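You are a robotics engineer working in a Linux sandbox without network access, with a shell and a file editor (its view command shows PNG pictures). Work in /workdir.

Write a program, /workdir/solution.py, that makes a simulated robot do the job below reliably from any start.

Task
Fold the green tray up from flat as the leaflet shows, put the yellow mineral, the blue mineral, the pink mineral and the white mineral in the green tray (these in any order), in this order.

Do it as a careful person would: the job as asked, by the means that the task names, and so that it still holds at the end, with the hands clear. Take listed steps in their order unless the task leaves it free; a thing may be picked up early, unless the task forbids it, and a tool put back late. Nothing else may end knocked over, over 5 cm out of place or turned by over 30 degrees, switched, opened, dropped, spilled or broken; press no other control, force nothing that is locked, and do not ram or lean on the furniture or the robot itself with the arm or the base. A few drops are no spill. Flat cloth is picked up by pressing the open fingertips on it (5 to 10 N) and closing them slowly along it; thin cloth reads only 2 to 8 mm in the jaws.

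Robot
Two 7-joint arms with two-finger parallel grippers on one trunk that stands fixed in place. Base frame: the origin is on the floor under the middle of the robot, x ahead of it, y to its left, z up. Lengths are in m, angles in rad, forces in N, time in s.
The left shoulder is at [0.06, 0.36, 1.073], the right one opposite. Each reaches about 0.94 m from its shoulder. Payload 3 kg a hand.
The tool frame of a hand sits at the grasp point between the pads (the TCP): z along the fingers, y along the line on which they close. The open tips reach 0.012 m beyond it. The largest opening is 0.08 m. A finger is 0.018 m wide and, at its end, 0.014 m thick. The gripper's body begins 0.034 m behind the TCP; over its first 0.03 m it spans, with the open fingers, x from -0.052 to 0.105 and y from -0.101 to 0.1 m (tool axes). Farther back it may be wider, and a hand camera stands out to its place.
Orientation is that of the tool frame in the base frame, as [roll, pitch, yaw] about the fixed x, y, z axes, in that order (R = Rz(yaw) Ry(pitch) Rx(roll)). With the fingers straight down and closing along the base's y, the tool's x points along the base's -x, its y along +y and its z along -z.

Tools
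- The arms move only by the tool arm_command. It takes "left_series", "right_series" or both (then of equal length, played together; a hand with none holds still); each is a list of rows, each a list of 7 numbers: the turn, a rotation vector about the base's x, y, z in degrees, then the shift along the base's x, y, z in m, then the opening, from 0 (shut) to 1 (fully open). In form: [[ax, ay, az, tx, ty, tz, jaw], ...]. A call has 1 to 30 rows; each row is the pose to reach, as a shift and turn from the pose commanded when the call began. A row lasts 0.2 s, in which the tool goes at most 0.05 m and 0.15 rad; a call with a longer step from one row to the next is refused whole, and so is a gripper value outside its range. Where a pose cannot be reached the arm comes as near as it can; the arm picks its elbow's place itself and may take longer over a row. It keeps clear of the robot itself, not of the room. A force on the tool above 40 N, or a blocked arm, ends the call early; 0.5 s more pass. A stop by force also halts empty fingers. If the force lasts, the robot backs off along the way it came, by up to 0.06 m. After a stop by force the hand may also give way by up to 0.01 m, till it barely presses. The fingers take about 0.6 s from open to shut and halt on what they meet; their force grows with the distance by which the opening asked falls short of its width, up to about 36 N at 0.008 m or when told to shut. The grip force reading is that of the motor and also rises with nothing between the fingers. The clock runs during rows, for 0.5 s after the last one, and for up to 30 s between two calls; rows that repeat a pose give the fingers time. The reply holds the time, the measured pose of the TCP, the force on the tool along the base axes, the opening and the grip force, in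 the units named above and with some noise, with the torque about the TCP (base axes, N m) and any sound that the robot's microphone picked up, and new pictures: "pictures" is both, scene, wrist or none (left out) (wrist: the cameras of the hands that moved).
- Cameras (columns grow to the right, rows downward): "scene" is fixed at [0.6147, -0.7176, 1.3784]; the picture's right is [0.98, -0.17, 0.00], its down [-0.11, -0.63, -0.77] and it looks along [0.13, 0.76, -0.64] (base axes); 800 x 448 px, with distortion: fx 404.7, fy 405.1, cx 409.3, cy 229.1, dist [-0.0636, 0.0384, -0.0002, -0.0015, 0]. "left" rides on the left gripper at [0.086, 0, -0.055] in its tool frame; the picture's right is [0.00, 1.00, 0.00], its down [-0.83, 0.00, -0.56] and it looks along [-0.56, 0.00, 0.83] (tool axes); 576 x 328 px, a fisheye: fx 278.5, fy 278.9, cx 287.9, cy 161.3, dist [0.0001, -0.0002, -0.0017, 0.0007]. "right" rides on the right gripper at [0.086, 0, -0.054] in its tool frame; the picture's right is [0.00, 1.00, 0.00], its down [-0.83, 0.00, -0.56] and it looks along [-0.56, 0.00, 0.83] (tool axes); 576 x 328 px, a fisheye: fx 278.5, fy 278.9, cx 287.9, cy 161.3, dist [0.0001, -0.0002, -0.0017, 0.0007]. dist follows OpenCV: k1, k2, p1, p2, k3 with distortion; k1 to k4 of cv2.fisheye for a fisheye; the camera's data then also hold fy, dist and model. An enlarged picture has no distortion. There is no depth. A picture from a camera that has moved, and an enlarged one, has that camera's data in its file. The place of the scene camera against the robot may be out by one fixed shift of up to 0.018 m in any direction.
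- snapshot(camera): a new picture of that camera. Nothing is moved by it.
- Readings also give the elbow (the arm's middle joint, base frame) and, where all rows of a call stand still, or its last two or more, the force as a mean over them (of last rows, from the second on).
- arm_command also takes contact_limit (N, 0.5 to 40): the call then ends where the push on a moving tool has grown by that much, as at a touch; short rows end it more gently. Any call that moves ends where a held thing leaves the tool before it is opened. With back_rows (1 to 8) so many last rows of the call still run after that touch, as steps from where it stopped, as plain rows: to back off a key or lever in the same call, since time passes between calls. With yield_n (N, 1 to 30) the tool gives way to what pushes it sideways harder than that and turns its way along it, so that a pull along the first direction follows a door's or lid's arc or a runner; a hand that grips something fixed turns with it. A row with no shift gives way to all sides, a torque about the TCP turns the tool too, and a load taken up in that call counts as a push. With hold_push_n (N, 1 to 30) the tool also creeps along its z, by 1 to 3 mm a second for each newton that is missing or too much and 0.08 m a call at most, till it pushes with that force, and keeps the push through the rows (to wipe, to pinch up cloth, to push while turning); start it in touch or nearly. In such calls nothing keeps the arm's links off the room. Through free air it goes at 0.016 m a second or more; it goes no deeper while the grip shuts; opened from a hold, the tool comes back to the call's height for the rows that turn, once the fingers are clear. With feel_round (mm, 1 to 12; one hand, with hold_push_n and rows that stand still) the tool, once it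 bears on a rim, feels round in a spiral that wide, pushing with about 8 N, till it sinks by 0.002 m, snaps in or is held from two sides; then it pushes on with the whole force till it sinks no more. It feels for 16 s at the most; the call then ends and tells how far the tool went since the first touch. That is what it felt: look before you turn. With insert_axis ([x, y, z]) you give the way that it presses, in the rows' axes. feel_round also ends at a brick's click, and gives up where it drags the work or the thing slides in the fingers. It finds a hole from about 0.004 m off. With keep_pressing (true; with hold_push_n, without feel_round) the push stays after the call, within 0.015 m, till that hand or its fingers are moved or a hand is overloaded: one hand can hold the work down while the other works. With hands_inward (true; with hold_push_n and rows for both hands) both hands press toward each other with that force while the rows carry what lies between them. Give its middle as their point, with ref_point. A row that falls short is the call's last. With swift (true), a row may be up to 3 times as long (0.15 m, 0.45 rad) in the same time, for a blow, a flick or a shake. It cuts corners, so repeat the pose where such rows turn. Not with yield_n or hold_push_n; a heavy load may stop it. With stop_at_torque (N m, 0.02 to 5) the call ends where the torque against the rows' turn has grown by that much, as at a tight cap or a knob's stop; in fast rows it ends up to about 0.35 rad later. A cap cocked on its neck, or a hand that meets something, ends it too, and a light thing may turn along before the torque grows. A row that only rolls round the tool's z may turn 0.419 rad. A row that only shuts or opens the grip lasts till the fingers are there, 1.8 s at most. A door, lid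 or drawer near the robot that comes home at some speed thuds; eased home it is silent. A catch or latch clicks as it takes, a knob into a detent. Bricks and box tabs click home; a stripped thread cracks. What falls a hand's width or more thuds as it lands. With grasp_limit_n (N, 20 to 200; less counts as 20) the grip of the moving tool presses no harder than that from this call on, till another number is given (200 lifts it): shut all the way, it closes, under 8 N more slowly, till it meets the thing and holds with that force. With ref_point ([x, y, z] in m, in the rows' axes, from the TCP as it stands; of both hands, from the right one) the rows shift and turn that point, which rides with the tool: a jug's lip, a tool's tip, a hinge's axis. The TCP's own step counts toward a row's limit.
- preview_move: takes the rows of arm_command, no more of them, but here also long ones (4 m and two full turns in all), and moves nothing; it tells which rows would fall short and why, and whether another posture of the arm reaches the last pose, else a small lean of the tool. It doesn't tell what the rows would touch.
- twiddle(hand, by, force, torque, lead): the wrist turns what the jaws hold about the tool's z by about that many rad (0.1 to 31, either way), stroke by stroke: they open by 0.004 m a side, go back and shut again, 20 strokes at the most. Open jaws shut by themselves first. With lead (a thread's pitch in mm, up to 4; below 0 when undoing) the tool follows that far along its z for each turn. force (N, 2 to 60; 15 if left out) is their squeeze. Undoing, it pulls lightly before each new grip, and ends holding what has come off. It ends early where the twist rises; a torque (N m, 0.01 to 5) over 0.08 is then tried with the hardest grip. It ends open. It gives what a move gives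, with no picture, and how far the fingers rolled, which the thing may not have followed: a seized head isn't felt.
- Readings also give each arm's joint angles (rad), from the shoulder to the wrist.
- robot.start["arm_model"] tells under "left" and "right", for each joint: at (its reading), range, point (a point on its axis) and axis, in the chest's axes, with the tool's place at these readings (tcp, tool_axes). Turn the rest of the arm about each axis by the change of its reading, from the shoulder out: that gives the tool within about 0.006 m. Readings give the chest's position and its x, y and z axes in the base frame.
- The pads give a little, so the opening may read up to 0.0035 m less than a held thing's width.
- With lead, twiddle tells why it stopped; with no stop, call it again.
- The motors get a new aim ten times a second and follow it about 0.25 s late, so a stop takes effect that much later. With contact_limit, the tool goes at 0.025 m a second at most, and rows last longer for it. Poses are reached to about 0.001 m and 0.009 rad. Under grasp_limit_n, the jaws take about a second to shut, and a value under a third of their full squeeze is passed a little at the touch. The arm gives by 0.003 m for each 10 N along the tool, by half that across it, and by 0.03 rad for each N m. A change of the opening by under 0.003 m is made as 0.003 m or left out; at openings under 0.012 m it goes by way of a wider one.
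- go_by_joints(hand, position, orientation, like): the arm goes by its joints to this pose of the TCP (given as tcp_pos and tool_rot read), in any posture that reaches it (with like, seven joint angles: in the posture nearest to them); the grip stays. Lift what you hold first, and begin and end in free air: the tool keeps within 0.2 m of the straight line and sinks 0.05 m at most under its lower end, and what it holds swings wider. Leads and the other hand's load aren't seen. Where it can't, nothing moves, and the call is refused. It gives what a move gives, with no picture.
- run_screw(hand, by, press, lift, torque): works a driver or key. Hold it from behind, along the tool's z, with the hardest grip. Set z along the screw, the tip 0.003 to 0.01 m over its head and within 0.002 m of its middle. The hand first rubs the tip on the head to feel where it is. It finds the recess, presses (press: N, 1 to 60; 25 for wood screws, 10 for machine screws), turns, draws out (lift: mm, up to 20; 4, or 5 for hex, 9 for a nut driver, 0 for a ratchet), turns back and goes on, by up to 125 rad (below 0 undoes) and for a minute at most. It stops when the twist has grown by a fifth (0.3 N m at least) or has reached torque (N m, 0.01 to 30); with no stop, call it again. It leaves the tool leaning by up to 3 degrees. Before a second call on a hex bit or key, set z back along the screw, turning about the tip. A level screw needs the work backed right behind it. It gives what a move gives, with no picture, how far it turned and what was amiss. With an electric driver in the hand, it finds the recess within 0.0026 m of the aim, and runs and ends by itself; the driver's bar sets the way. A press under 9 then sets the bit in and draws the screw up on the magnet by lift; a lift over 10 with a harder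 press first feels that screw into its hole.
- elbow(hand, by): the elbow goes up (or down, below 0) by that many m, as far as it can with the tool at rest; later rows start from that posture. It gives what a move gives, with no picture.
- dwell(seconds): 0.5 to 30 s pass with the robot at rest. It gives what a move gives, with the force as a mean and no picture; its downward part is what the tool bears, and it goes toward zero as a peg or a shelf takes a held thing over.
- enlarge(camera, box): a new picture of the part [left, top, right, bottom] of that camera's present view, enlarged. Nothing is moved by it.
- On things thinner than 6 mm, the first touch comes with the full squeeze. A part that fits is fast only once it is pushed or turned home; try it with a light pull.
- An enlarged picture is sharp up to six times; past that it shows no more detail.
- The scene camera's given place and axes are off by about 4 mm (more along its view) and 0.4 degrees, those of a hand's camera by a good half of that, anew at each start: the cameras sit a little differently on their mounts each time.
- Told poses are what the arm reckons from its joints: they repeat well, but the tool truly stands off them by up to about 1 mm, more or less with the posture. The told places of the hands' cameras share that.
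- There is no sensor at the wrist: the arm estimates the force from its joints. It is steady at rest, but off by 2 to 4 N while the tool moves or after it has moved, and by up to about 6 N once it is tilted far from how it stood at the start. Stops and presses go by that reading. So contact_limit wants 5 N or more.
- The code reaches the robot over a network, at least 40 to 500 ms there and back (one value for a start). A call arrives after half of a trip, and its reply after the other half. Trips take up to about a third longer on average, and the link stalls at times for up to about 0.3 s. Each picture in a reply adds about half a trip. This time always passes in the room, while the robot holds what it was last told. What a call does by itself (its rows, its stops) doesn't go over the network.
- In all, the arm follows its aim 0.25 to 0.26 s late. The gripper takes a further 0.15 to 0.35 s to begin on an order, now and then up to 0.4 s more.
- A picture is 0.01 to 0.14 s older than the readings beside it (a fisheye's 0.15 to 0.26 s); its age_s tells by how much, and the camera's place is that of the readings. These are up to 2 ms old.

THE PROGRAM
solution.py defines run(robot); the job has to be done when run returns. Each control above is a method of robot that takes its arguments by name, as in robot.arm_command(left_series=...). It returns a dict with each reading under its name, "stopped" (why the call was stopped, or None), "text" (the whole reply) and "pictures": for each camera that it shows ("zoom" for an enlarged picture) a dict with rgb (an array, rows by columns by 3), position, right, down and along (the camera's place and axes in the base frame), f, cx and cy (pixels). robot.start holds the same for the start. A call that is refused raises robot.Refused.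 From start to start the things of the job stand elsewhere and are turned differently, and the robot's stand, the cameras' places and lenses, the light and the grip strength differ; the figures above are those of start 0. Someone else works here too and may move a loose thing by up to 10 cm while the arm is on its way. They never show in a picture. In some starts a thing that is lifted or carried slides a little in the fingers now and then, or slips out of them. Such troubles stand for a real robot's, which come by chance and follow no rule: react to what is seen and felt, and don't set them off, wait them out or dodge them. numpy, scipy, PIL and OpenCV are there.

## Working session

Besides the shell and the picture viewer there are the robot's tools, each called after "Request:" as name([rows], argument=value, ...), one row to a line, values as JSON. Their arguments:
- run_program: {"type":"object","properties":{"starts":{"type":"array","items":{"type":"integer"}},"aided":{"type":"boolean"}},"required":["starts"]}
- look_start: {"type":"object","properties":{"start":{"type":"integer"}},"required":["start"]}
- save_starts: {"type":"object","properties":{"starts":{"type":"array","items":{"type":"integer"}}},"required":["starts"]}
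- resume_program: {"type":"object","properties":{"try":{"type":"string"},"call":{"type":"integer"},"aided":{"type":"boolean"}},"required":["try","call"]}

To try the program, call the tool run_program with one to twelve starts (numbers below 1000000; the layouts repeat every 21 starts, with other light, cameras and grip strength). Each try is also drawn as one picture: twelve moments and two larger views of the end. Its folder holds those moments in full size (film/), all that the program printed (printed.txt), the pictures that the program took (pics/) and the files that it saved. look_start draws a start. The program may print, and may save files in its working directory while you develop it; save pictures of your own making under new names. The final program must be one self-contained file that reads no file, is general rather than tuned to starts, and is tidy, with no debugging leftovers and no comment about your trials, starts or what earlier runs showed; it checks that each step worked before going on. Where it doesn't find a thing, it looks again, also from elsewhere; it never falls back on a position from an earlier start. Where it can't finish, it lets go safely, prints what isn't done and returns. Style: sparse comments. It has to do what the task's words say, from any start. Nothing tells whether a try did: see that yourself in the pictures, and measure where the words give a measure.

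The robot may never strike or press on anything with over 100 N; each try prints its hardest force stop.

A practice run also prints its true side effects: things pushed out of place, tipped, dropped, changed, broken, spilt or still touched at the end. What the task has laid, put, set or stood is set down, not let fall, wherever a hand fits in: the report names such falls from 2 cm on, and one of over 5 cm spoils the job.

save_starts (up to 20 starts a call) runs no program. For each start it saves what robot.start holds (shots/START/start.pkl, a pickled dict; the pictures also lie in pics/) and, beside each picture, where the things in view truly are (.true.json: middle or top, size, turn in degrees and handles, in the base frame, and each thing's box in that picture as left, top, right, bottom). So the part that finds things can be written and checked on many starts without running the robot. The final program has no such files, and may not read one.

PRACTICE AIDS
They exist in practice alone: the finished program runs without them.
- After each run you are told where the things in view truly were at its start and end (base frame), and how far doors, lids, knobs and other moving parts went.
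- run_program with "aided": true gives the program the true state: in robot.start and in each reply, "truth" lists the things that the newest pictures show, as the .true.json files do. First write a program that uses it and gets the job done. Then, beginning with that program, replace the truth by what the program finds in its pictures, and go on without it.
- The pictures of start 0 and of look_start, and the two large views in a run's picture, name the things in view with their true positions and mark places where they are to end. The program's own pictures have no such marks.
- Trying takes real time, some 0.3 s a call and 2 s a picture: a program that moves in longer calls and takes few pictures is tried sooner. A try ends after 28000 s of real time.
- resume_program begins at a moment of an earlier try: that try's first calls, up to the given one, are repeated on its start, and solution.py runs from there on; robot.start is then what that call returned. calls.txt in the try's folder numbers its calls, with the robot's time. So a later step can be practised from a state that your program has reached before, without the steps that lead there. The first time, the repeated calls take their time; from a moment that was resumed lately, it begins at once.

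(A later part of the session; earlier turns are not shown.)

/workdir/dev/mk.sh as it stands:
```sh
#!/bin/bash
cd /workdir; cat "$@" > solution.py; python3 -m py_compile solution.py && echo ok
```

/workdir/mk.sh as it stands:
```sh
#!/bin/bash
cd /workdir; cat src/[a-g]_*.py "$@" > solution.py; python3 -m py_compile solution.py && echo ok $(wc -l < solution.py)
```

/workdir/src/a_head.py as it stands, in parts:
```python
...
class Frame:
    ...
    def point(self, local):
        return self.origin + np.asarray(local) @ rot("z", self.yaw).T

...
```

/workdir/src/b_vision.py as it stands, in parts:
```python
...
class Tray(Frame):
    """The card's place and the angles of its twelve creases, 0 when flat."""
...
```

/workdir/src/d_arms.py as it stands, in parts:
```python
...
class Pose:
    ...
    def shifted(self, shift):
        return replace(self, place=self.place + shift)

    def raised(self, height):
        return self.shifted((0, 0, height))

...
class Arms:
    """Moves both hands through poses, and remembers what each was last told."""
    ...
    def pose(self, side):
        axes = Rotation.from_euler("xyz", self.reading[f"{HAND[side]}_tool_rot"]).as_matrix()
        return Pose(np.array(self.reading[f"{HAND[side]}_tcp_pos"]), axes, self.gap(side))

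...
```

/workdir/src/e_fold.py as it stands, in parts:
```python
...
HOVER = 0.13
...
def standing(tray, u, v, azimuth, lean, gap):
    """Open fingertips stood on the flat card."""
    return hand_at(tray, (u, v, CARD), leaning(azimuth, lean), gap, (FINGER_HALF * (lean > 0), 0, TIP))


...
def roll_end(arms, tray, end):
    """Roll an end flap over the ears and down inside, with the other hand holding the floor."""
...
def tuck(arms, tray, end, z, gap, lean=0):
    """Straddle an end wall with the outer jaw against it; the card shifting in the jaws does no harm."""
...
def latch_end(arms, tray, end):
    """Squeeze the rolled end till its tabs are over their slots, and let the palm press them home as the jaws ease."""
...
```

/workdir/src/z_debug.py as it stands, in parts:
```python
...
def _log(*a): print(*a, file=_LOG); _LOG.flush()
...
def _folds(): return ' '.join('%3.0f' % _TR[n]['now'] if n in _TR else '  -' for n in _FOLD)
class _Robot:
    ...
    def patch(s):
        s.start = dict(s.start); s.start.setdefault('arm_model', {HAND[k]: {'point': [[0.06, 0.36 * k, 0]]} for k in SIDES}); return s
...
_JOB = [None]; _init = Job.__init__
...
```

```bash
cd /workdir; sh mk.sh; awk '/STEP roll the right/{p=1} p' runs/083_start315003/log.txt | cut -c1-200 | head -80
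```

```text
ok 1302
STEP roll the right end in after call 236 {1: 2}
    #237 t=644 arm_c L13 z=133.8 F=1,-0,-0 g=69.7 R13 z=103.6 F=0,2,0 g=39.5 |  88  88  90  90   -   -  89  89  90  38   1   1 @0.620,-0.045,1 t0 
    #238 t=646 arm_c L3 z=63.5 F=-0,0,-0 g=69.7 |  88  88  90  90   -   -  89  89  90  38   1   1 @0.620,-0.045,1 t0 
    #239 t=648 arm_c L11 z=12.0 F=-0,1,0 g=69.7 |  88  88  90  90  93   -  89  89  90   -   1   1 @0.620,-0.045,1 t0 
    #240 t=650 arm_c L4 z=3.2 F=-2,3,12 g=66.6 |  88  88  90  90  93   -  89  89  90   -   1   1 @0.620,-0.045,1 t0 
    #241 t=654 arm_c (L 12) R15 z=33.2 F=-1,-0,0 g=39.5 |  88  88  90  90   -   -  89  89  90  38   1   1 @0.620,-0.045,1 t0 
    #242 t=657 arm_c (L 11) R13 z=64.7 F=1,0,-0 g=39.5 |  88  88  90  90   -   -  89  89  90  57   3   2 @0.620,-0.045,1 t0 
    #243 t=658 arm_c (L 11) R4 z=71.2 F=-0,-1,-0 g=39.5 |  88  88  90  90   -   -  89  89  90  76   4   3 @0.620,-0.045,1 t0 
    #244 t=660 arm_c (L 12) R4 z=72.3 F=-1,-4,-2 g=39.2 |   -   -  90  90  93  90  89  89  90  91   9   7 @0.620,-0.045,1 t0 
    #245 t=661 arm_c R3 z=69.4 F=0,-0,-2 g=46.2 |  88  88  90  90   -   -  89  89  90  68   4   2 @0.620,0.002,1 t0 stopped in row 3 (left hand): passed its limit at 40 N (the readings are from after 
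    #246 t=662 dwell |  88  88  90  90   -   -  89  89  90  67   4   2 @0.620,0.005,1 t0 
    #247 t=664 arm_c R3 z=69.7 F=-0,-0,-2 g=61.3 |  88  88  90  90   -   -  89  89  90  71   4   2 @0.620,0.005,1 t0 
    #248 t=666 arm_c R5 z=125.1 F=1,1,-1 g=61.3 |  88  88  90  90  92  90  89  89  90   -   -   1 @0.620,0.006,1 t0 
    #249 t=668 arm_c L5 z=64.7 F=0,-0,-1 g=66.9 |  88  88  90  90  92  90  89  89  90   -   -   1 @0.620,0.006,1 t0 
    #250 t=672 arm_c L13 z=224.4 F=1,-0,0 g=80.1 R13 z=219.7 F=0,-1,1 g=78.4 |   -   -  90  90  92  90  89  89  90  44   3   1 @0.620,0.006,1 t0 
    #251 t=675 arm_c L14 z=302.6 F=1,-1,-1 g=80.1 R14 z=303.2 F=1,0,1 g=78.4 |   -   -  90  90  92  90  89  89  90  44   3   1 @0.620,0.006,1 t0 
LOOK views=4 cpu=2.5 0.6234,0.0061,0.4 est  85  91  90  89  91  90  88  90  90  41   9   2
     err 3.4,0.1,-0.6 true   -   -  90  90  92  90  89  89  90  44   3   1  y(0.720,0.268|0 t0) b(0.800,0.240|2 t0) p(0.718,-0.354|3 t0) w(0.790,-0.298|9 t0)
STEP set the tray square on the table after call 251 {1: 2, -1: 0}
    #252 t=680 arm_c R5 z=302.6 F=0,2,1 g=78.4 |  88  88  90  90  92   -  89  89  90   -   3   1 @0.620,0.006,1 t0 
    #253 t=683 arm_c L13 z=158.3 F=2,0,-1 g=31.9 |  88  88  90   -  92   -  89  89  90  44   3   1 @0.620,0.006,1 t0 
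    #254 t=684 arm_c L4 z=58.0 F=2,0,-1 g=31.9 |  88  88  90  90  92  90  89  89  90  44   -   - @0.620,0.006,1 t0 
    #255 t=686 arm_c L6 z=28.4 F=1,1,1 g=31.9 |  88  88  90  90  92  90  89  89  90  44   -   - @0.620,0.006,1 t0 
    #256 t=687 arm_c L3 z=28.5 F=2,0,1 g=2.8 |  89  88  90  90  92  90  89  89  90  44   -   - @0.623,0.005,0 t4 
    #257 t=689 arm_c L6 z=40.5 F=2,0,-0 g=2.8 |  89  88  90  90  92  90  89  89  90  44   -   - @0.616,-0.042,1 t4 
    #258 t=690 arm_c L3 z=28.6 F=1,-2,-0 g=2.8 |  89  88  90  90  92  90  89  89  90  44   -   - @0.616,-0.043,0 t4 
    #259 t=692 arm_c L3 z=28.6 F=1,-2,0 g=31.9 |  89  88  90  90  92  90  89  89  90  44   -   - @0.616,-0.043,0 t0 
    #260 t=693 arm_c L4 z=98.8 F=2,-0,-2 g=31.9 |  89  88  90  90  92  90  89  89  90  44   -   - @0.616,-0.043,0 t0 
    #261 t=696 arm_c L13 z=219.2 F=1,-1,-1 g=79.8 R13 z=219.6 F=1,-0,2 g=78.4 |   -   -  90  90  92  90  89  89  90  44   2   1 @0.616,-0.043,0 t0 
    #262 t=700 arm_c L14 z=303.1 F=1,-0,-2 g=79.8 R14 z=303.0 F=-1,1,-0 g=78.4 |   -   -  90  90  92  90  89  89  90  44   2   1 @0.616,-0.043,0 t0 
LOOK views=4 cpu=3.4 0.6157,-0.0434,0.4 est  88  88  90  89  93  91  86  89  90  40  10   1
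     err -0.3,-0.4,0.4 true   -   -  90  90  92  90  89  89  90  44   2   1  y(0.720,0.266|2 t0) b(0.800,0.238|3 t0) p(0.718,-0.354|3 t0) w(0.788,-0.300|8 t0)
STEP roll the right end in after call 262 {1: 2, -1: 0}
    #263 t=707 arm_c L13 z=134.2 F=2,0,-0 g=69.7 R13 z=111.6 F=0,0,0 g=39.8 |  89  88  90  90   -   -  89  89  90  44   2   1 @0.616,-0.043,0 t0 
    #264 t=708 arm_c L3 z=63.8 F=1,1,-0 g=69.7 |  89  88  90  90   -   -  89  89  90  44   2   1 @0.616,-0.043,0 t0 
    #265 t=710 arm_c L11 z=12.0 F=1,-1,0 g=69.7 |  89  88  90  90  92   -  89  89  90   -   2   1 @0.616,-0.043,0 t0 
    #266 t=712 arm_c L4 z=3.3 F=-2,2,11 g=66.9 |  89  88  90  90  92   -  89  89  90   -   2   1 @0.616,-0.043,0 t0 
    #267 t=716 arm_c (L 12) R14 z=42.8 F=1,0,1 g=39.8 |  89  88  90  90   -   -  89  89  90  44   2   1 @0.616,-0.043,0 t0 
    #268 t=719 arm_c (L 12) R11 z=66.8 F=-0,-0,-2 g=39.8 |  89  88  90  90   -   -  89  89  90  58   2   1 @0.616,-0.043,0 t0 
    #269 t=720 arm_c (L 11) R4 z=71.7 F=1,-0,-1 g=39.8 |  89  88  90  90   -   -  89  89  90  76   4   2 @0.616,-0.043,0 t0 
    #270 t=721 arm_c (L 11) R4 z=72.6 F=0,-1,-1 g=39.5 |   -   -  90  90  92  90  89  89  90  91   8   5 @0.616,-0.043,0 t0 
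    #271 t=722 arm_c (L 11) R3 z=66.2 F=0,-3,-1 g=45.9 |   -   -  90  90  92  91  89  89  90  91  31  12 @0.616,-0.043,0 t0 
    #272 t=724 arm_c (L 12) R3 z=60.0 F=0,-3,-1 g=45.9 |   -   -  90  90  92  91  89  89  90  91  50  12 @0.617,-0.043,0 t0 
    #273 t=725 arm_c (L 11) R2 z=49.4 F=1,1,2 g=46.2 |   -   -  90  90  92  91  89  89  90  91  67  11 @0.617,-0.043,0 t0 
    #274 t=726 arm_c (L 11) R1 z=43.1 F=-0,-0,0 g=41.4 |   -   -  90  90  92  91  89  89  90  90  81  10 @0.617,-0.043,0 t0 
    #275 t=729 arm_c L10 z=133.9 F=0,-2,0 g=66.9 |  89  88   -   -  92  91  89  89  90  90  83   9 @0.616,-0.042,0 t0 
    #276 t=730 arm_c R5 z=35.0 F=0,0,5 g=36.1 |  89  88   -   -  92  91  89  89  90  90  99  15 @0.617,-0.042,0 t0 
    #277 t=732 arm_c R4 z=27.8 F=0,1,4 g=31.9 |  89  88   -   -  92  90  89  89  90  89  98  40 @0.616,-0.038,1 t0 
    #278 t=734 arm_c R4 z=24.6 F=0,0,5 g=25.5 |  89  88   -   -  91  90  89  89  90  89  99  50 @0.616,-0.041,1 t0 
    #279 t=735 arm_c R5 z=15.7 F=-0,-0,5 g=25.5 |  89  88   -   -  90  90  89  89  90  89  99  57 @0.616,-0.043,1 t0 
    #280 t=737 arm_c R3 z=15.5 F=-1,1,1 g=17.1 |  89  88   -   -  90  89  89  89  90  89  78  90 @0.616,-0.041,1 t0 stopped in row 3 (right hand): the held thing left the tool; the commanded pose is n
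    #281 t=738 arm_c R4 z=15.2 F=-1,1,5 g=9.2 |  89  88   -   -  90  90  89  89  90  90  75 105 @0.616,-0.041,1 t0 
    #282 t=740 arm_c R3 z=12.8 F=1,1,2 g=13.2 |  89  88   -   -  90  90  89  89  90  90  78 100 @0.615,-0.041,1 t0 
    #283 t=741 arm_c R4 z=6.4 F=-2,-1,8 g=13.2 |  89  89   -   -  90  90  89  89  90  90  83  96 @0.616,-0.041,1 t0 heard: click, click
    #284 t=742 arm_c R3 z=6.2 F=0,-0,3 g=9.2 |  89  89   -   -  90  90  89  89  90  90  83  97 @0.615,-0.041,1 t0 
    #285 t=744 arm_c R4 z=6.2 F=-3,-2,14 g=9.2 |  89  89   -   -  90  90  89  89  90  90  83  97 @0.616,-0.041,1 t0 
    #286 t=745 arm_c R3 z=5.4 F=-3,-2,14 g=13.2 |  89  89   -   -  90  90  89  89  90  91  89  90 @0.616,-0.041,1 t0 
    #287 t=746 arm_c R4 z=5.8 F=-0,-1,4 g=13.2 |  89  89   -   -  90  90  89  89  90  89  89  90 @0.616,-0.041,1 t0 
    #288 t=748 arm_c R3 z=5.7 F=0,0,4 g=9.2 |  89  89   -   -  90  90  89  89  90  90  90  91 @0.616,-0.041,1 t0 
    #289 t=749 arm_c R4 z=5.4 F=-3,-3,17 g=9.2 |  89  89   -   -  90  90  89  89  90  90  90  91 @0.616,-0.041,1 t0 
    #290 t=750 arm_c R3 z=5.3 F=-1,-3,14 g=13.4 |  89  89   -   -  90  90  89  89  90  91  90  89 @0.616,-0.041,1 t0 
    #291 t=751 arm_c R3 z=5.4 F=-4,-5,22 g=13.4 |  89  89   -   -  91  91  89  89  90  91  90  89 @0.616,-0.041,1 t0 
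    #292 t=752 arm_c R3 z=5.4 F=-5,-4,24 g=13.4 |  89  89   -   -  91  91  89  89  90  91  90  89 @0.616,-0.041,1 t0 
    #293 t=755 arm_c R9 z=20.4 F=0,1,-0 g=20.2 |  89  89   -   -  90  90  89  89  90  89  90  89 @0.616,-0.040,1 t0 
    #294 t=757 arm_c R5 z=80.1 F=0,0,-1 g=35.3 |  89  89   -   -  90  90  89  89  90  89  90  89 @0.616,-0.040,1 t0 
    #295 t=760 arm_c L13 z=219.3 F=1,-0,-1 g=79.8 R13 z=218.9 F=0,1,0 g=80.1 |   -   -  90  90  90  90  89  89  90  89  90  89 @0.616,-0.040,1 t0 
    #296 t=763 arm_c L14 z=302.3 F=1,-1,-1 g=79.8 R14 z=303.3 F=-0,0,-1 g=80.1 |   -   -  90  90  90  90  89  89  90  89  90  89 @0.616,-0.040,1 t0 
    #297 t=765 go_by |   -   -  90  90  90  90  89  89  90  89  90  89 @0.616,-0.040,1 t0 
LOOK views=4 cpu=3.3 0.6166,-0.0401,0.7 est  89  89  89  88  93  91  87  88  90  88  89  89
     err 0.6,-0.1,-0.3 true   -   -  90  90  90  90  89  89  90  89  90  89  y(0.718,0.266|3 t0) b(0.800,0.238|3 t0) p(0.718,-0.354|3 t0) w(0.790,-0.300|7 t0)
STEP put the yellow mineral in the tray after call 297 {1: 2, -1: 2}
    #298 t=770 dwell |   -   -  90  90  90  90  89  89  90  89  90  89 @0.616,-0.040,1 t0 
```

View /workdir/runs/082_start315005/pics/235_left.png

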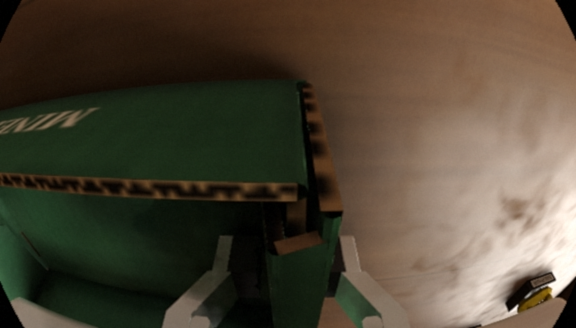

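View /workdir/runs/082_start315005/pics/234_right.png

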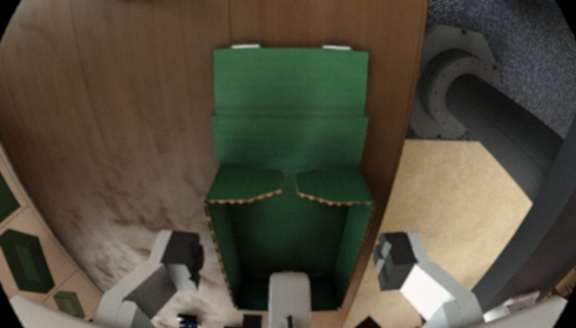

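```bash
cd /workdir && sed -n 245,330p runs/081_start315005/calls.txt | tr '\n' ';' | sed 's/ s arm_command//g'; echo; ls runs/081_start315005/pics | grep left.png | tail -22 | tr '\n' ' '
python3 - <<'EOF'
from PIL import Image
import glob
L=sorted(glob.glob('runs/081_start315005/pics/*_left.png'))
L=[p for p in L if int(p.split('/')[-1][:3])>=200]
print(L)
L=L[::2][:8]
W=Image.new('RGB',(576*2,328*4))
for i,p in enumerate(L):
    W.paste(Image.open(p),((i%2)*576,(i//2)*328))
W.save('tmp/m.png')
EOF
```

```text
245 718.1;246 719.7 s go_by_joints;247 725.5;248 729.1;249 730.7;250 732.7;251 734.7;252 736.4;253 737.8;254 739.6;255 741.3;256 744.7;257 748.6;258 756.4;259 757.8;260 760.9;261 762.5;262 766.3;263 768.1;264 769.8;265 771.6;266 774.4;267 776.1;268 777.8;269 779.4;270 780.8;271 782.6 s dwell;272 784.4;273 786.2;274 788.0;275 791.4;276 795.3;277 797.2 s go_by_joints;278 803.1;279 804.5;280 807.5;281 809.2;282 812.8;283 814.6;284 816.3;285 817.5;286 820.3;287 822.1;288 824.3;289 825.9;290 827.2;291 829.0 s dwell;292 830.7;293 832.5;294 834.3;295 838.2;296 842.1;297 847.8;298 851.2;299 852.8;300 855.0;301 856.8;302 858.6;303 860.0;304 861.8;305 863.5;306 866.9;307 870.9;308 872.6 s go_by_joints;309 877.6 s dwell;
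168_left.png 169_left.png 188_left.png 189_left.png 203_left.png 204_left.png 237_left.png 238_left.png 250_left.png 251_left.png 270_left.png 271_left.png 291_left.png 292_left.png 304_left.png 305_left.png 324_left.png 325_left.png 345_left.png 346_left.png 357_left.png 358_left.png ['runs/081_start315005/pics/203_left.png', 'runs/081_start315005/pics/204_left.png', 'runs/081_start315005/pics/237_left.png', 'runs/081_start315005/pics/238_left.png', 'runs/081_start315005/pics/250_left.png', 'runs/081_start315005/pics/251_left.png', 'runs/081_start315005/pics/270_left.png', 'runs/081_start315005/pics/271_left.png', 'runs/081_start315005/pics/291_left.png', 'runs/081_start315005/pics/292_left.png', 'runs/081_start315005/pics/304_left.png', 'runs/081_start315005/pics/305_left.png', 'runs/081_start315005/pics/324_left.png', 'runs/081_start315005/pics/325_left.png', 'runs/081_start315005/pics/345_left.png', 'runs/081_start315005/pics/346_left.png', 'runs/081_start315005/pics/357_left.png', 'runs/081_start315005/pics/358_left.png']
```

View /workdir/tmp/m.png

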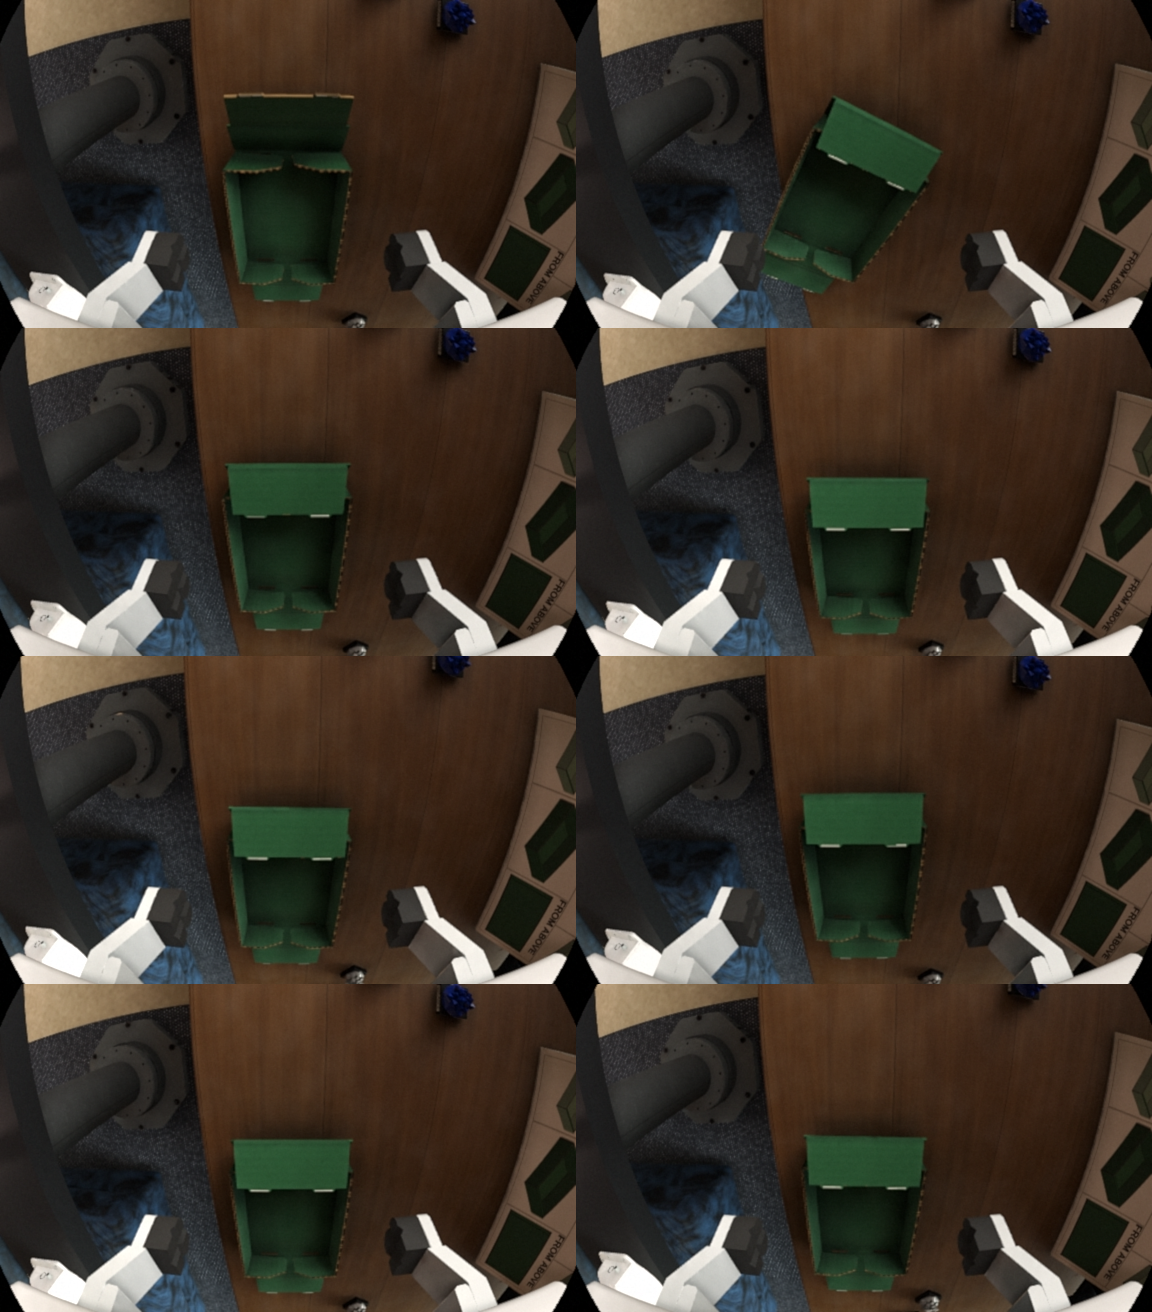

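```bash
cd /workdir && cat > tmp/probe.py <<'EOF'

def tray_from_holder(arms, end):
    p = arms.pose(-end)
    yaw = np.degrees(np.arctan2(-p.axes[1, 0], -p.axes[0, 0])) - 90 * end
    t = Tray(np.array([0, 0, 0.7403]), yaw, np.array([88, 88, 90, 90, 90, 90, 80, 60, 50, 0, 0, 0.]))
    h = standing(t, 0, -end * 0.055, 90 * end, 0, 0.068).raised(HOVER).shifted((0, -end * 0.095, 0))
    return replace(t, origin=t.origin + p.place - h.place)

def run(robot):
    robot = _Robot(robot).patch()
    class J: tray = None
    _JOB[0] = J
    arms = Arms(robot)
    tray = tray_from_holder(arms, 1)
    _log(tray, arms.pose(1).place, _folds())
    robot.snapshot(camera="right"); robot.snapshot(camera="left"); robot.snapshot(camera="scene")
    _log(_folds())
    try:
        for z, lean, gap in ((0.036, 12, 0.036), (0.026, 3, 0.032)):
            tuck(arms, tray, 1, z, gap, lean)
            robot.snapshot(camera="right"); robot.snapshot(camera="left")
        for z, gap in ((0.022, 0.025), (0.017, 0.025), (0.013, 0.025), (0.012, 0.018)):
            tuck(arms, tray, 1, z, gap)
            robot.snapshot(camera="right"); robot.snapshot(camera="left")
    except Setback as e:
        _log(e)
        robot.snapshot(camera="right"); robot.snapshot(camera="left")
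EOF
sh mk.sh src/z_debug.py tmp/probe.py
```

```text
ok 1416
```

Request:
resume_program(try="081_start315005", call=235, aided=true)

```text
start 315005: the program ran to its end; ended at 709 s after 15 calls; force stops 3, the hardest at 47 N; side effects: sp tray left side is still touched; sp tray left inner is still touched; picture: runs/084_start315005/film.png
truly, at the start (base frame, m): green tray middle [0.734, -0.029, 0.741], turned -101.0 degrees; yellow mineral middle [0.587, 0.151, 0.758], turned -57.0 degrees; green tray inside top [0.738, -0.03, 0.743], turned -101.0 degrees; blue mineral middle [0.892, 0.123, 0.759], turned -85.0 degrees; pink mineral middle [0.6, -0.26, 0.759], turned -123.0 degrees; white mineral middle [0.747, -0.314, 0.759], turned -39.0 degrees; green tray left front ear middle [0.674, 0.102, 0.741], turned to 0.0 degrees (shut 90.0, open 0.0); green tray left inner wall middle [0.768, 0.139, 0.741], turned to 0.0 degrees (shut 90.0, open 0.0); green tray left wall top middle [0.762, 0.113, 0.741], turned to 0.0 degrees (shut 90.0, open 0.0); green tray right front ear middle [0.629, -0.127, 0.741], turned to 0.0 degrees (shut 90.0, open 0.0); green tray left outer wall middle [0.757, 0.086, 0.741], turned to 0.0 degrees (shut 90.0, open 0.0); green tray right inner wall middle [0.7, -0.197, 0.741], turned to 0.0 degrees (shut 90.0, open 0.0); green tray right wall top middle [0.706, -0.171, 0.741], turned to 0.0 degrees (shut 90.0, open 0.0); green tray front wall middle [0.65, -0.012, 0.741], turned to 0.0 degrees (shut 90.0, open 0.0); green tray right outer wall middle [0.711, -0.144, 0.741], turned to 0.0 degrees (shut 90.0, open 0.0); green tray left back ear middle [0.84, 0.069, 0.741], turned to 0.0 degrees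 (shut 90.0, open 0.0)
truly, at the end (base frame, m): green tray middle [0.619, -0.069, 0.741], turned -92.0 degrees; yellow mineral middle [0.719, 0.258, 0.758], turned -89.0 degrees; green tray inside top [0.623, -0.07, 0.743], turned -92.0 degrees; blue mineral middle [0.8, 0.22, 0.759], turned -89.0 degrees; pink mineral middle [0.719, -0.391, 0.759], turned -90.0 degrees; white mineral middle [0.747, -0.314, 0.759], turned -39.0 degrees; green tray left inner wall middle [0.622, 0.01, 0.785], turned to 100.1 degrees (shut 90.0, open 0.0); green tray left wall top middle [0.622, 0.032, 0.792], turned to 27.6 degrees (shut 90.0, open 0.0); green tray left outer wall middle [0.622, 0.028, 0.765], turned to 79.1 degrees (shut 90.0, open 0.0); green tray left front ear middle [0.587, 0.018, 0.764], turned to 98.3 degrees (shut 90.0, open 0.0); green tray left back ear middle [0.658, 0.02, 0.766], turned to 89.1 degrees (shut 90.0, open 0.0); green tray front wall middle [0.558, -0.068, 0.766], turned to 90.8 degrees (shut 90.0, open 0.0); green tray back wall middle [0.682, -0.071, 0.766], turned to 86.1 degrees (shut 90.0, open 0.0); green tray right back ear middle [0.653, -0.162, 0.766], turned to 87.2 degrees (shut 90.0, open 0.0); green tray right front ear middle [0.582, -0.159, 0.764], turned to 89.5 degrees (shut 90.0, open 0.0); green tray right wall top middle [0.615, -0.214, 0.742], turned to 0.7 degrees (shut 90.0, open 0.0)
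truly, parts that move: green tray left front ear turns from 90 (shut) to 0 (open) degrees: 0 at the start, 0 to 105.1 on the way, 98.3 at the end; green tray left inner wall turns from 90 (shut) to 0 (open) degrees: 0 at the start, 0 to 123 on the way, 100.1 at the end; green tray left wall top turns from 90 (shut) to 0 (open) degrees: 0 at the start, 0 to 71.9 on the way, 27.6 at the end; green tray right front ear turns from 90 (shut) to 0 (open) degrees: 0 at the start, 0 to 89.9 on the way, 89.5 at the end; green tray left outer wall turns from 90 (shut) to 0 (open) degrees: 0 at the start, 0 to 90.3 on the way, 79.1 at the end; green tray right inner wall turns from 90 (shut) to 0 (open) degrees: 0 at the start, 0 to 0.8 on the way, 0.8 at the end; green tray right wall top turns from 90 (shut) to 0 (open) degrees: 0 at the start, 0 to 0.8 on the way, 0.7 at the end; green tray front wall turns from 90 (shut) to 0 (open) degrees: 0 at the start, 0 to 92.3 on the way, 90.8 at the end
```

```bash
cd /workdir && sh mk.sh; cut -c1-220 runs/084_start315005/log.txt | grep -v snaps; python3 - <<'EOF'
from PIL import Image
import glob
R=sorted(glob.glob('runs/084_start315005/pics/*_right.png'))
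L=sorted(glob.glob('runs/084_start315005/pics/*_left.png'))
print(R,L)
W=Image.new('RGB',(576*2,328*len(L[-4:])))
for i,(p,q) in enumerate(zip(L[-4:],R[-4:])):
    W.paste(Image.open(p).point(lambda v:min(255,int(255*(v/255)**0.6))),(0,i*328)); W.paste(Image.open(q),(576,i*328))
W.save('tmp/m.png')
EOF
```

```text
ok 1302
Tray(origin=array([ 0.61674616, -0.05450814,  0.7403    ]), yaw=np.float64(-0.9856978667747143), folds=array([88., 88., 90., 90., 90., 90., 80., 60., 50.,  0.,  0.,  0.])) [0.6192 0.0256 0.7929]  85  86  92  89  90  87  
 85  86  92  89  90  87  62  41  78   -   1   -
    #4 t=700 arm_c L5 z=41.2 F=1,-4,17 g=37.4 |  89  87 101  93  90  87  72  20 102   -   1   - @0.619,-0.070,-1 t0 
    #7 t=704 arm_c L4 z=40.9 F=-2,-8,27 g=36.0 |  92  88 105  94  90  87  77   9 115   -   1   - @0.619,-0.070,-1 t0 
    #10 t=706 arm_c L4 z=40.2 F=-3,-11,31 g=35.1 |  92  88 105  94  90  87  79   4 121   -   1   - @0.619,-0.069,-1 t0 
    #13 t=708 arm_c L4 z=39.8 F=-0,0,4 g=42.6 |  91  86 100  89  90  87  78  21 104   -   1   - @0.620,-0.069,-2 t0 stopped in row 3 (left hand): passed its limit at 42 N (the readings are from after the stop); the comma
a hand met something
['runs/084_start315005/pics/285_right.png', 'runs/084_start315005/pics/289_right.png', 'runs/084_start315005/pics/292_right.png', 'runs/084_start315005/pics/295_right.png', 'runs/084_start315005/pics/298_right.png'] ['runs/084_start315005/pics/286_left.png', 'runs/084_start315005/pics/290_left.png', 'runs/084_start315005/pics/293_left.png', 'runs/084_start315005/pics/296_left.png', 'runs/084_start315005/pics/299_left.png']
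```

View /workdir/tmp/m.png

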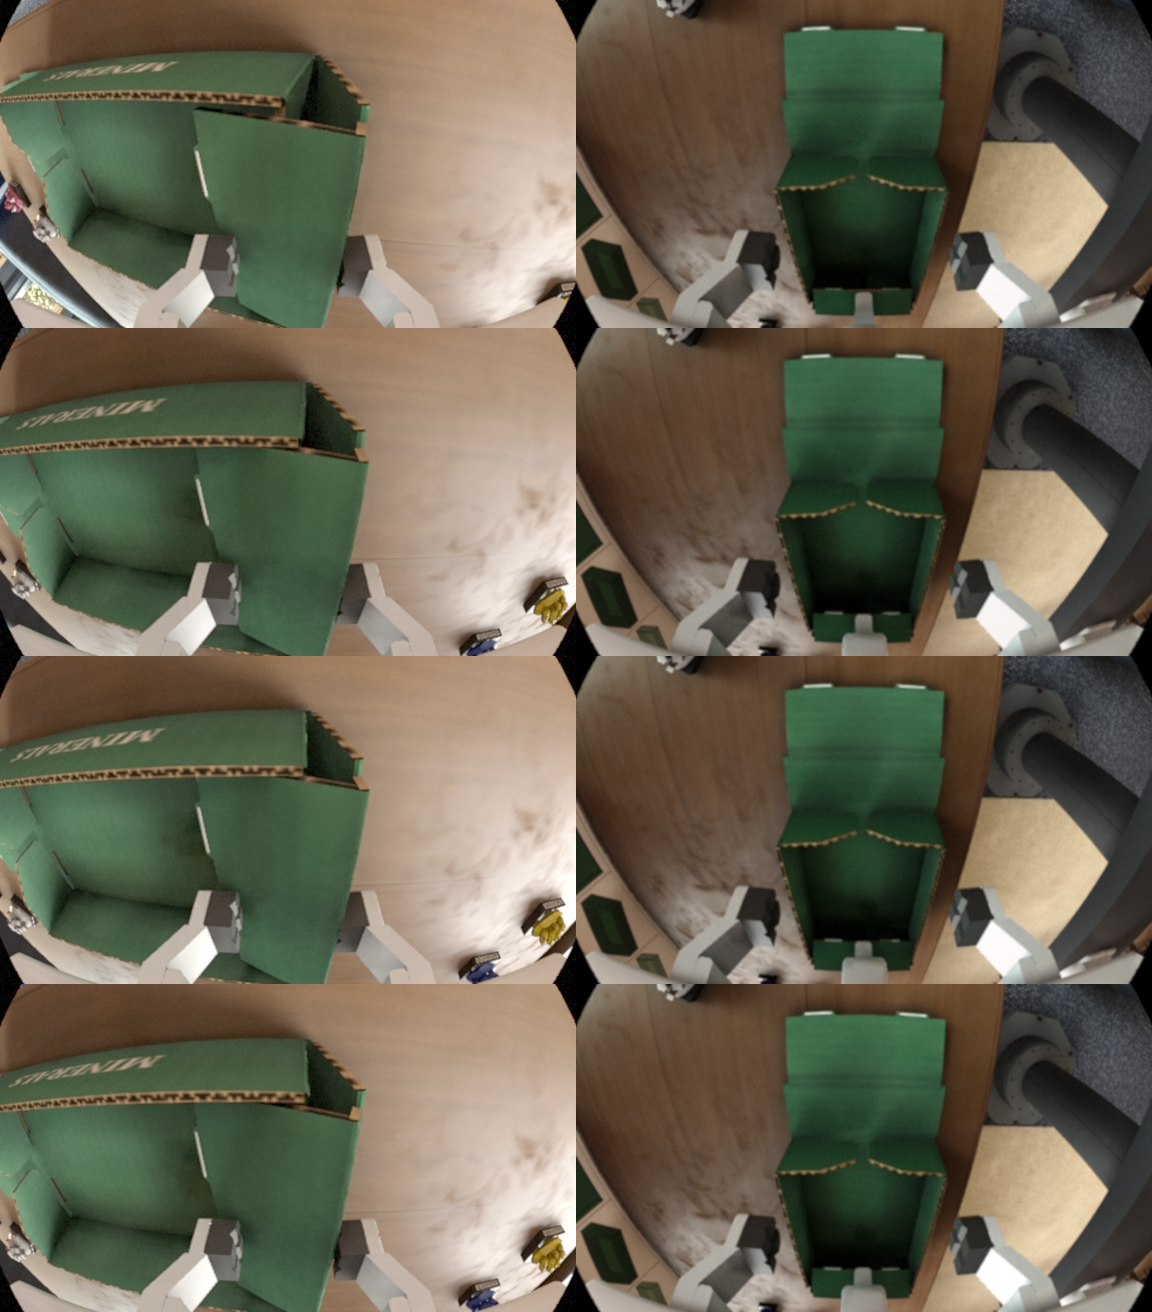

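```bash
cd /workdir && head -8 runs/084_start315005/log.txt | cut -c1-250; cat > tmp/probe0.py <<'EOF'

def tray_from_holder(arms, end):
    p = arms.pose(-end)
    yaw = np.degrees(np.arctan2(-p.axes[1, 0], -p.axes[0, 0])) - 90 * end
    t = Tray(np.array([0, 0, 0.7403]), yaw, np.array([88, 88, 90, 90, 90, 90, 80, 60, 50, 0, 0, 0.]))
    h = standing(t, 0, -end * 0.055, 90 * end, 0, 0.068).raised(HOVER).shifted((0, -end * 0.095, 0))
    return replace(t, origin=t.origin + (p.place - h.place) * (1, 1, 0))

def setup(robot):
    robot = _Robot(robot).patch()
    class J: tray = None
    _JOB[0] = J
    arms = Arms(robot)
    robot.snapshot(camera="scene")
    return robot, arms
EOF
cat > tmp/probe.py <<'EOF'

def run(robot):
    robot, arms = setup(robot)
    tray = tray_from_holder(arms, 1)
    _log(tray, arms.pose(1).place, _folds())
    try:
        for z, lean, gap in ((0.036, 12, 0.036), (0.026, 3, 0.032)):
            tuck(arms, tray, 1, z, gap, lean)
        latch_end(arms, tray, 1)
    except Setback as e:
        _log(e)
        robot.snapshot(camera="right"); robot.snapshot(camera="left")
EOF
sh mk.sh src/z_debug.py tmp/probe0.py tmp/probe.py
```

```text
Tray(origin=array([ 0.61674616, -0.05450814,  0.7403    ]), yaw=np.float64(-0.9856978667747143), folds=array([88., 88., 90., 90., 90., 90., 80., 60., 50.,  0.,  0.,  0.])) [0.6192 0.0256 0.7929]  85  86  92  89  90  87  62  41  78   -   1   -
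 85  86  92  89  90  87  62  41  78   -   1   -
    #4 t=700 arm_c L5 z=41.2 F=1,-4,17 g=37.4 |  89  87 101  93  90  87  72  20 102   -   1   - @0.619,-0.070,-1 t0 
    #7 t=704 arm_c L4 z=40.9 F=-2,-8,27 g=36.0 |  92  88 105  94  90  87  77   9 115   -   1   - @0.619,-0.070,-1 t0 
    #10 t=706 arm_c L4 z=40.2 F=-3,-11,31 g=35.1 |  92  88 105  94  90  87  79   4 121   -   1   - @0.619,-0.069,-1 t0 
    #13 t=708 arm_c L4 z=39.8 F=-0,0,4 g=42.6 |  91  86 100  89  90  87  78  21 104   -   1   - @0.620,-0.069,-2 t0 stopped in row 3 (left hand): passed its limit at 42 N (the readings are from after the stop); the commanded pose is now
a hand met something
ok 1416
```

Request:
resume_program(try="081_start315005", call=177, aided=true)

```text
start 315005: the program ran to its end; ended at 594 s after 20 calls; force stops 0; side effects: none; picture: runs/085_start315005/film.png
truly, at the start (base frame, m): green tray middle [0.734, -0.029, 0.741], turned -101.0 degrees; yellow mineral middle [0.587, 0.151, 0.758], turned -57.0 degrees; green tray inside top [0.738, -0.03, 0.743], turned -101.0 degrees; blue mineral middle [0.892, 0.123, 0.759], turned -85.0 degrees; pink mineral middle [0.6, -0.26, 0.759], turned -123.0 degrees; white mineral middle [0.747, -0.314, 0.759], turned -39.0 degrees; green tray left front ear middle [0.674, 0.102, 0.741], turned to 0.0 degrees (shut 90.0, open 0.0); green tray left inner wall middle [0.768, 0.139, 0.741], turned to 0.0 degrees (shut 90.0, open 0.0); green tray left wall top middle [0.762, 0.113, 0.741], turned to 0.0 degrees (shut 90.0, open 0.0); green tray right front ear middle [0.629, -0.127, 0.741], turned to 0.0 degrees (shut 90.0, open 0.0); green tray left outer wall middle [0.757, 0.086, 0.741], turned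 to 0.0 degrees (shut 90.0, open 0.0); green tray right inner wall middle [0.7, -0.197, 0.741], turned to 0.0 degrees (shut 90.0, open 0.0); green tray right wall top middle [0.706, -0.171, 0.741], turned to 0.0 degrees (shut 90.0, open 0.0); green tray front wall middle [0.65, -0.012, 0.741], turned to 0.0 degrees (shut 90.0, open 0.0); green tray right outer wall middle [0.711, -0.144, 0.741], turned to 0.0 degrees (shut 90.0, open 0.0); green tray left back ear middle [0.84, 0.069, 0.741], turned to 0.0 degrees (shut 90.0, open 0.0)
truly, at the end (base frame, m): green tray middle [0.615, -0.043, 0.741], turned -90.0 degrees; yellow mineral middle [0.719, 0.258, 0.758], turned -89.0 degrees; green tray inside top [0.619, -0.043, 0.743], turned -90.0 degrees; blue mineral middle [0.8, 0.22, 0.759], turned -89.0 degrees; pink mineral middle [0.719, -0.391, 0.759], turned -90.0 degrees; white mineral middle [0.747, -0.314, 0.759], turned -39.0 degrees; green tray left wall top middle [0.615, 0.047, 0.79], turned to 88.6 degrees (shut 90.0, open 0.0); green tray left inner wall middle [0.615, 0.044, 0.766], turned to 90.5 degrees (shut 90.0, open 0.0); green tray left outer wall middle [0.615, 0.051, 0.766], turned to 89.4 degrees (shut 90.0, open 0.0); green tray left front ear middle [0.58, 0.048, 0.765], turned to 89.5 degrees (shut 90.0, open 0.0); green tray left back ear middle [0.651, 0.047, 0.765], turned to 89.5 degrees (shut 90.0, open 0.0); green tray front wall middle [0.552, -0.042, 0.766], turned to 88.0 degrees (shut 90.0, open 0.0); green tray back wall middle [0.677, -0.043, 0.766], turned to 88.0 degrees (shut 90.0, open 0.0); green tray right back ear middle [0.649, -0.134, 0.765], turned to 87.6 degrees (shut 90.0, open 0.0); green tray right front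 ear middle [0.579, -0.133, 0.765], turned to 89.9 degrees (shut 90.0, open 0.0); green tray right wall top middle [0.614, -0.188, 0.742], turned to 0.0 degrees (shut 90.0, open 0.0)
truly, parts that move: green tray left front ear turns from 90 (shut) to 0 (open) degrees: 0 at the start, -18.9 to 154 on the way, 89.5 at the end; green tray left inner wall turns from 90 (shut) to 0 (open) degrees: 0 at the start, 0 to 109.5 on the way, 90.5 at the end; green tray left wall top turns from 90 (shut) to 0 (open) degrees: 0 at the start, 0 to 98 on the way, 88.6 at the end; green tray right front ear turns from 90 (shut) to 0 (open) degrees: 0 at the start, -18.9 to 152.4 on the way, 89.9 at the end; green tray left outer wall turns from 90 (shut) to 0 (open) degrees: 0 at the start, 0 to 91.2 on the way, 89.4 at the end; green tray right inner wall turns from 90 (shut) to 0 (open) degrees: 0 at the start, 0 to 0 on the way, -0 at the end; green tray right wall top turns from 90 (shut) to 0 (open) degrees: 0 at the start, 0 to 0 on the way, 0 at the end; green tray front wall turns from 90 (shut) to 0 (open) degrees: 0 at the start, -0.3 to 142.7 on the way, 88 at the end
```

```bash
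cd /workdir && sh mk.sh; cut -c1-200 runs/085_start315005/log.txt | grep -v snaps
```

```text
ok 1302
Tray(origin=array([ 0.6139962 , -0.04100143,  0.7403    ]), yaw=np.float64(-0.4127400716438956), folds=array([88., 88., 90., 90., 90., 90., 80., 60., 50.,  0.,  0.,  0.])) [0.6148 0.0395 0.7936]  84  
    #2 t=562 arm_c L5 z=33.2 F=1,-0,5 g=36.2 |  86  86  93  90  90  88  90  98  18   -  -0   - @0.615,-0.041,0 t0 
    #3 t=564 arm_c L4 z=25.8 F=0,-0,3 g=32.5 |  86  86  89  89  90  88  88  98  41   -  -0   - @0.615,-0.043,0 t0 
    #4 t=566 arm_c L4 z=22.9 F=1,1,4 g=23.2 |  86  86  89  89  90  88  88  98  56   -   0   - @0.614,-0.042,-1 t0 
    #5 t=568 arm_c L5 z=14.0 F=1,1,4 g=24.1 |  86  86  89  89  90  88  89  98  60   -   0   - @0.614,-0.042,-1 t0 
    #6 t=569 arm_c L3 z=14.2 F=1,-1,5 g=17.4 |  85  86  89  89  90  88  89  79  89   -   0   - @0.613,-0.043,-1 t0 
    #7 t=571 arm_c L3 z=13.9 F=1,-1,5 g=9.3 |  85  86  90  90  90  88  90  71 109   -   0   - @0.614,-0.042,-1 t0 
    #8 t=573 arm_c L3 z=11.6 F=1,1,2 g=13.3 |  85  86  90  90  90  88  90  70 108   -   0   - @0.614,-0.042,-1 t0 
    #9 t=575 arm_c L4 z=7.1 F=-0,1,7 g=13.3 |  85  86  90  90  90  88  90  70 108   -   0   - @0.614,-0.042,-1 t0 
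    #10 t=576 arm_c L3 z=7.1 F=1,-1,6 g=9.3 |  85  86  90  90  90  88  90  71 110   -   0   - @0.614,-0.043,-1 t0 
    #11 t=578 arm_c L4 z=7.0 F=-6,4,19 g=9.0 |  85  86  90  90  90  88  90  71 109   -   0   - @0.615,-0.043,-1 t0 
    #12 t=580 arm_c L3 z=4.8 F=1,1,14 g=13.0 |  88  88  90  90  90  88  90  90  90   -   0   - @0.615,-0.043,0 t0 heard: click, click
    #13 t=581 arm_c L4 z=4.8 F=2,0,4 g=13.0 |  88  88  90  90  90  88  89  90  90   -   0   - @0.615,-0.043,0 t0 
    #14 t=583 arm_c L3 z=4.8 F=1,-1,3 g=9.3 |  88  88  90  90  90  88  90  90  91   -   0   - @0.615,-0.043,0 t0 
    #15 t=584 arm_c L4 z=4.9 F=-4,1,14 g=9.3 |  88  88  90  90  90  88  90  90  91   -   0   - @0.615,-0.042,0 t0 
    #16 t=586 arm_c L3 z=4.8 F=-4,1,15 g=13.3 |  88  88  90  90  90  88  90  90  90   -   0   - @0.615,-0.043,0 t0 
    #17 t=587 arm_c L3 z=4.8 F=-5,2,21 g=13.3 |  88  88  90  90  90  88  90  90  90   -   0   - @0.615,-0.043,0 t0 
    #18 t=588 arm_c L3 z=4.8 F=-7,3,26 g=13.3 |  88  88  90  90  90  88  91  90  90   -   0   - @0.615,-0.043,0 t0 
    #19 t=591 arm_c L9 z=19.6 F=0,0,0 g=20.3 |  88  88  90  90  90  88  89  89  90   -   0   - @0.615,-0.043,0 t0 
    #20 t=594 arm_c L5 z=79.6 F=0,-1,0 g=35.4 |  88  88  90  90  90  88  89  89  90   -   0   - @0.615,-0.043,0 t0 
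```

```bash
cd /workdir && cat > tmp/probe.py <<'EOF'

def run(robot):
    robot, arms = setup(robot)
    T = _TR['tray']
    f = np.array([_TR[n]['now'] if n in _TR else 0 for n in _FOLD])
    tray = Tray(np.array([0.6167, -0.0545, 0.7403]), -1.0, f)
    _log(T['centre'], T['yaw'], _folds())
    try:
        roll_end(arms, tray, 1)
    except Setback as e:
        _log(e)
EOF
sh mk.sh src/z_debug.py tmp/probe0.py tmp/probe.py; sed -n 1,80p src/a_head.py
```

```text
ok 1415
"""Fold the roll-end card tray and stand the four minerals in it.

Tray frame: origin under the middle of the floor, u to the back wall, v to the left end, z up.
Lengths are in m and angles in degrees.
"""
from collections import Counter
from contextlib import suppress
from dataclasses import dataclass, replace
from itertools import product

import cv2
import numpy as np
from scipy.spatial.transform import Rotation

SIDES = (1, -1)
HAND = {1: "left", -1: "right"}
FRONT, BACK = -1, 1
COLOURS = ("yellow", "blue", "pink", "white")

# The blank, from hinge to hinge.
CARD = 0.003
HALF_U, HALF_V, EAR_V = 0.0615, 0.093, 0.0896
WALL, OUTER, RIM, INNER = 0.0485, 0.0485, 0.0068, 0.0468
EAR = np.array([(0.0037, 0), (0.0465, 0), (0.0447, 0.0325), (0.031, 0.057), (0.009, 0.057), (0.004, 0.052)])
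SLOT = np.array([(0.019, 0.0845, CARD), (0.046, 0.0845, CARD), (0.046, 0.0885, CARD), (0.019, 0.0885, CARD)])

# A mineral about its middle, and the ways it can lie once tipped (spin about its axis, tilt).
BASE_HALF = 0.019
BASE = np.array(list(product((-BASE_HALF, BASE_HALF), (-BASE_HALF, BASE_HALF), (-0.013, -0.003))))
CRYSTALS = np.array([(radius * np.cos(angle), radius * np.sin(angle), z) for angle in np.radians(range(0, 360, 15))
                     for radius, z in ((0.018, -0.002), (0.018, 0.005), (0.014, 0.015), (0.008, 0.022))])
TIPPED = ((0, 90), (0, 112), (45, 124))

# The gripper.
DOWN = np.diag([-1.0, 1.0, -1.0])
OPENING, TIP, FINGER_HALF, FINGER_THICK = 0.08, 0.012, 0.0089, 0.014
CAMERA_AT, CAMERA_TILT = np.array([0.086, 0, -0.055]), 34


class Setback(Exception):
    """A step did not go as planned; the robot backs off, looks and tries again."""


class LostHold(Setback):
    """What was between the jaws has left them."""


class GiveUp(Exception):
    """The job cannot be finished."""


# ---------------------------------------------------------------- geometry

def rot(axis, degrees):
    return Rotation.from_euler(axis, degrees, degrees=True).as_matrix()


def heading(degrees):
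    return np.array([np.cos(np.radians(degrees)), np.sin(np.radians(degrees))])


def wrap(degrees, period=360):
    return (degrees + period / 2) % period - period / 2


@dataclass(frozen=True)
class Frame:
    """A place on the table and a turn about the vertical."""
    origin: np.ndarray
    yaw: float

    def point(self, local):
        return self.origin + np.asarray(local) @ rot("z", self.yaw).T

    def local(self, point):
        return (np.asarray(point) - self.origin) @ rot("z", self.yaw)


def between(start, end, share):
    return Frame(start.origin + share * (end.origin - start.origin), start.yaw + share * (end.yaw - start.yaw))
```

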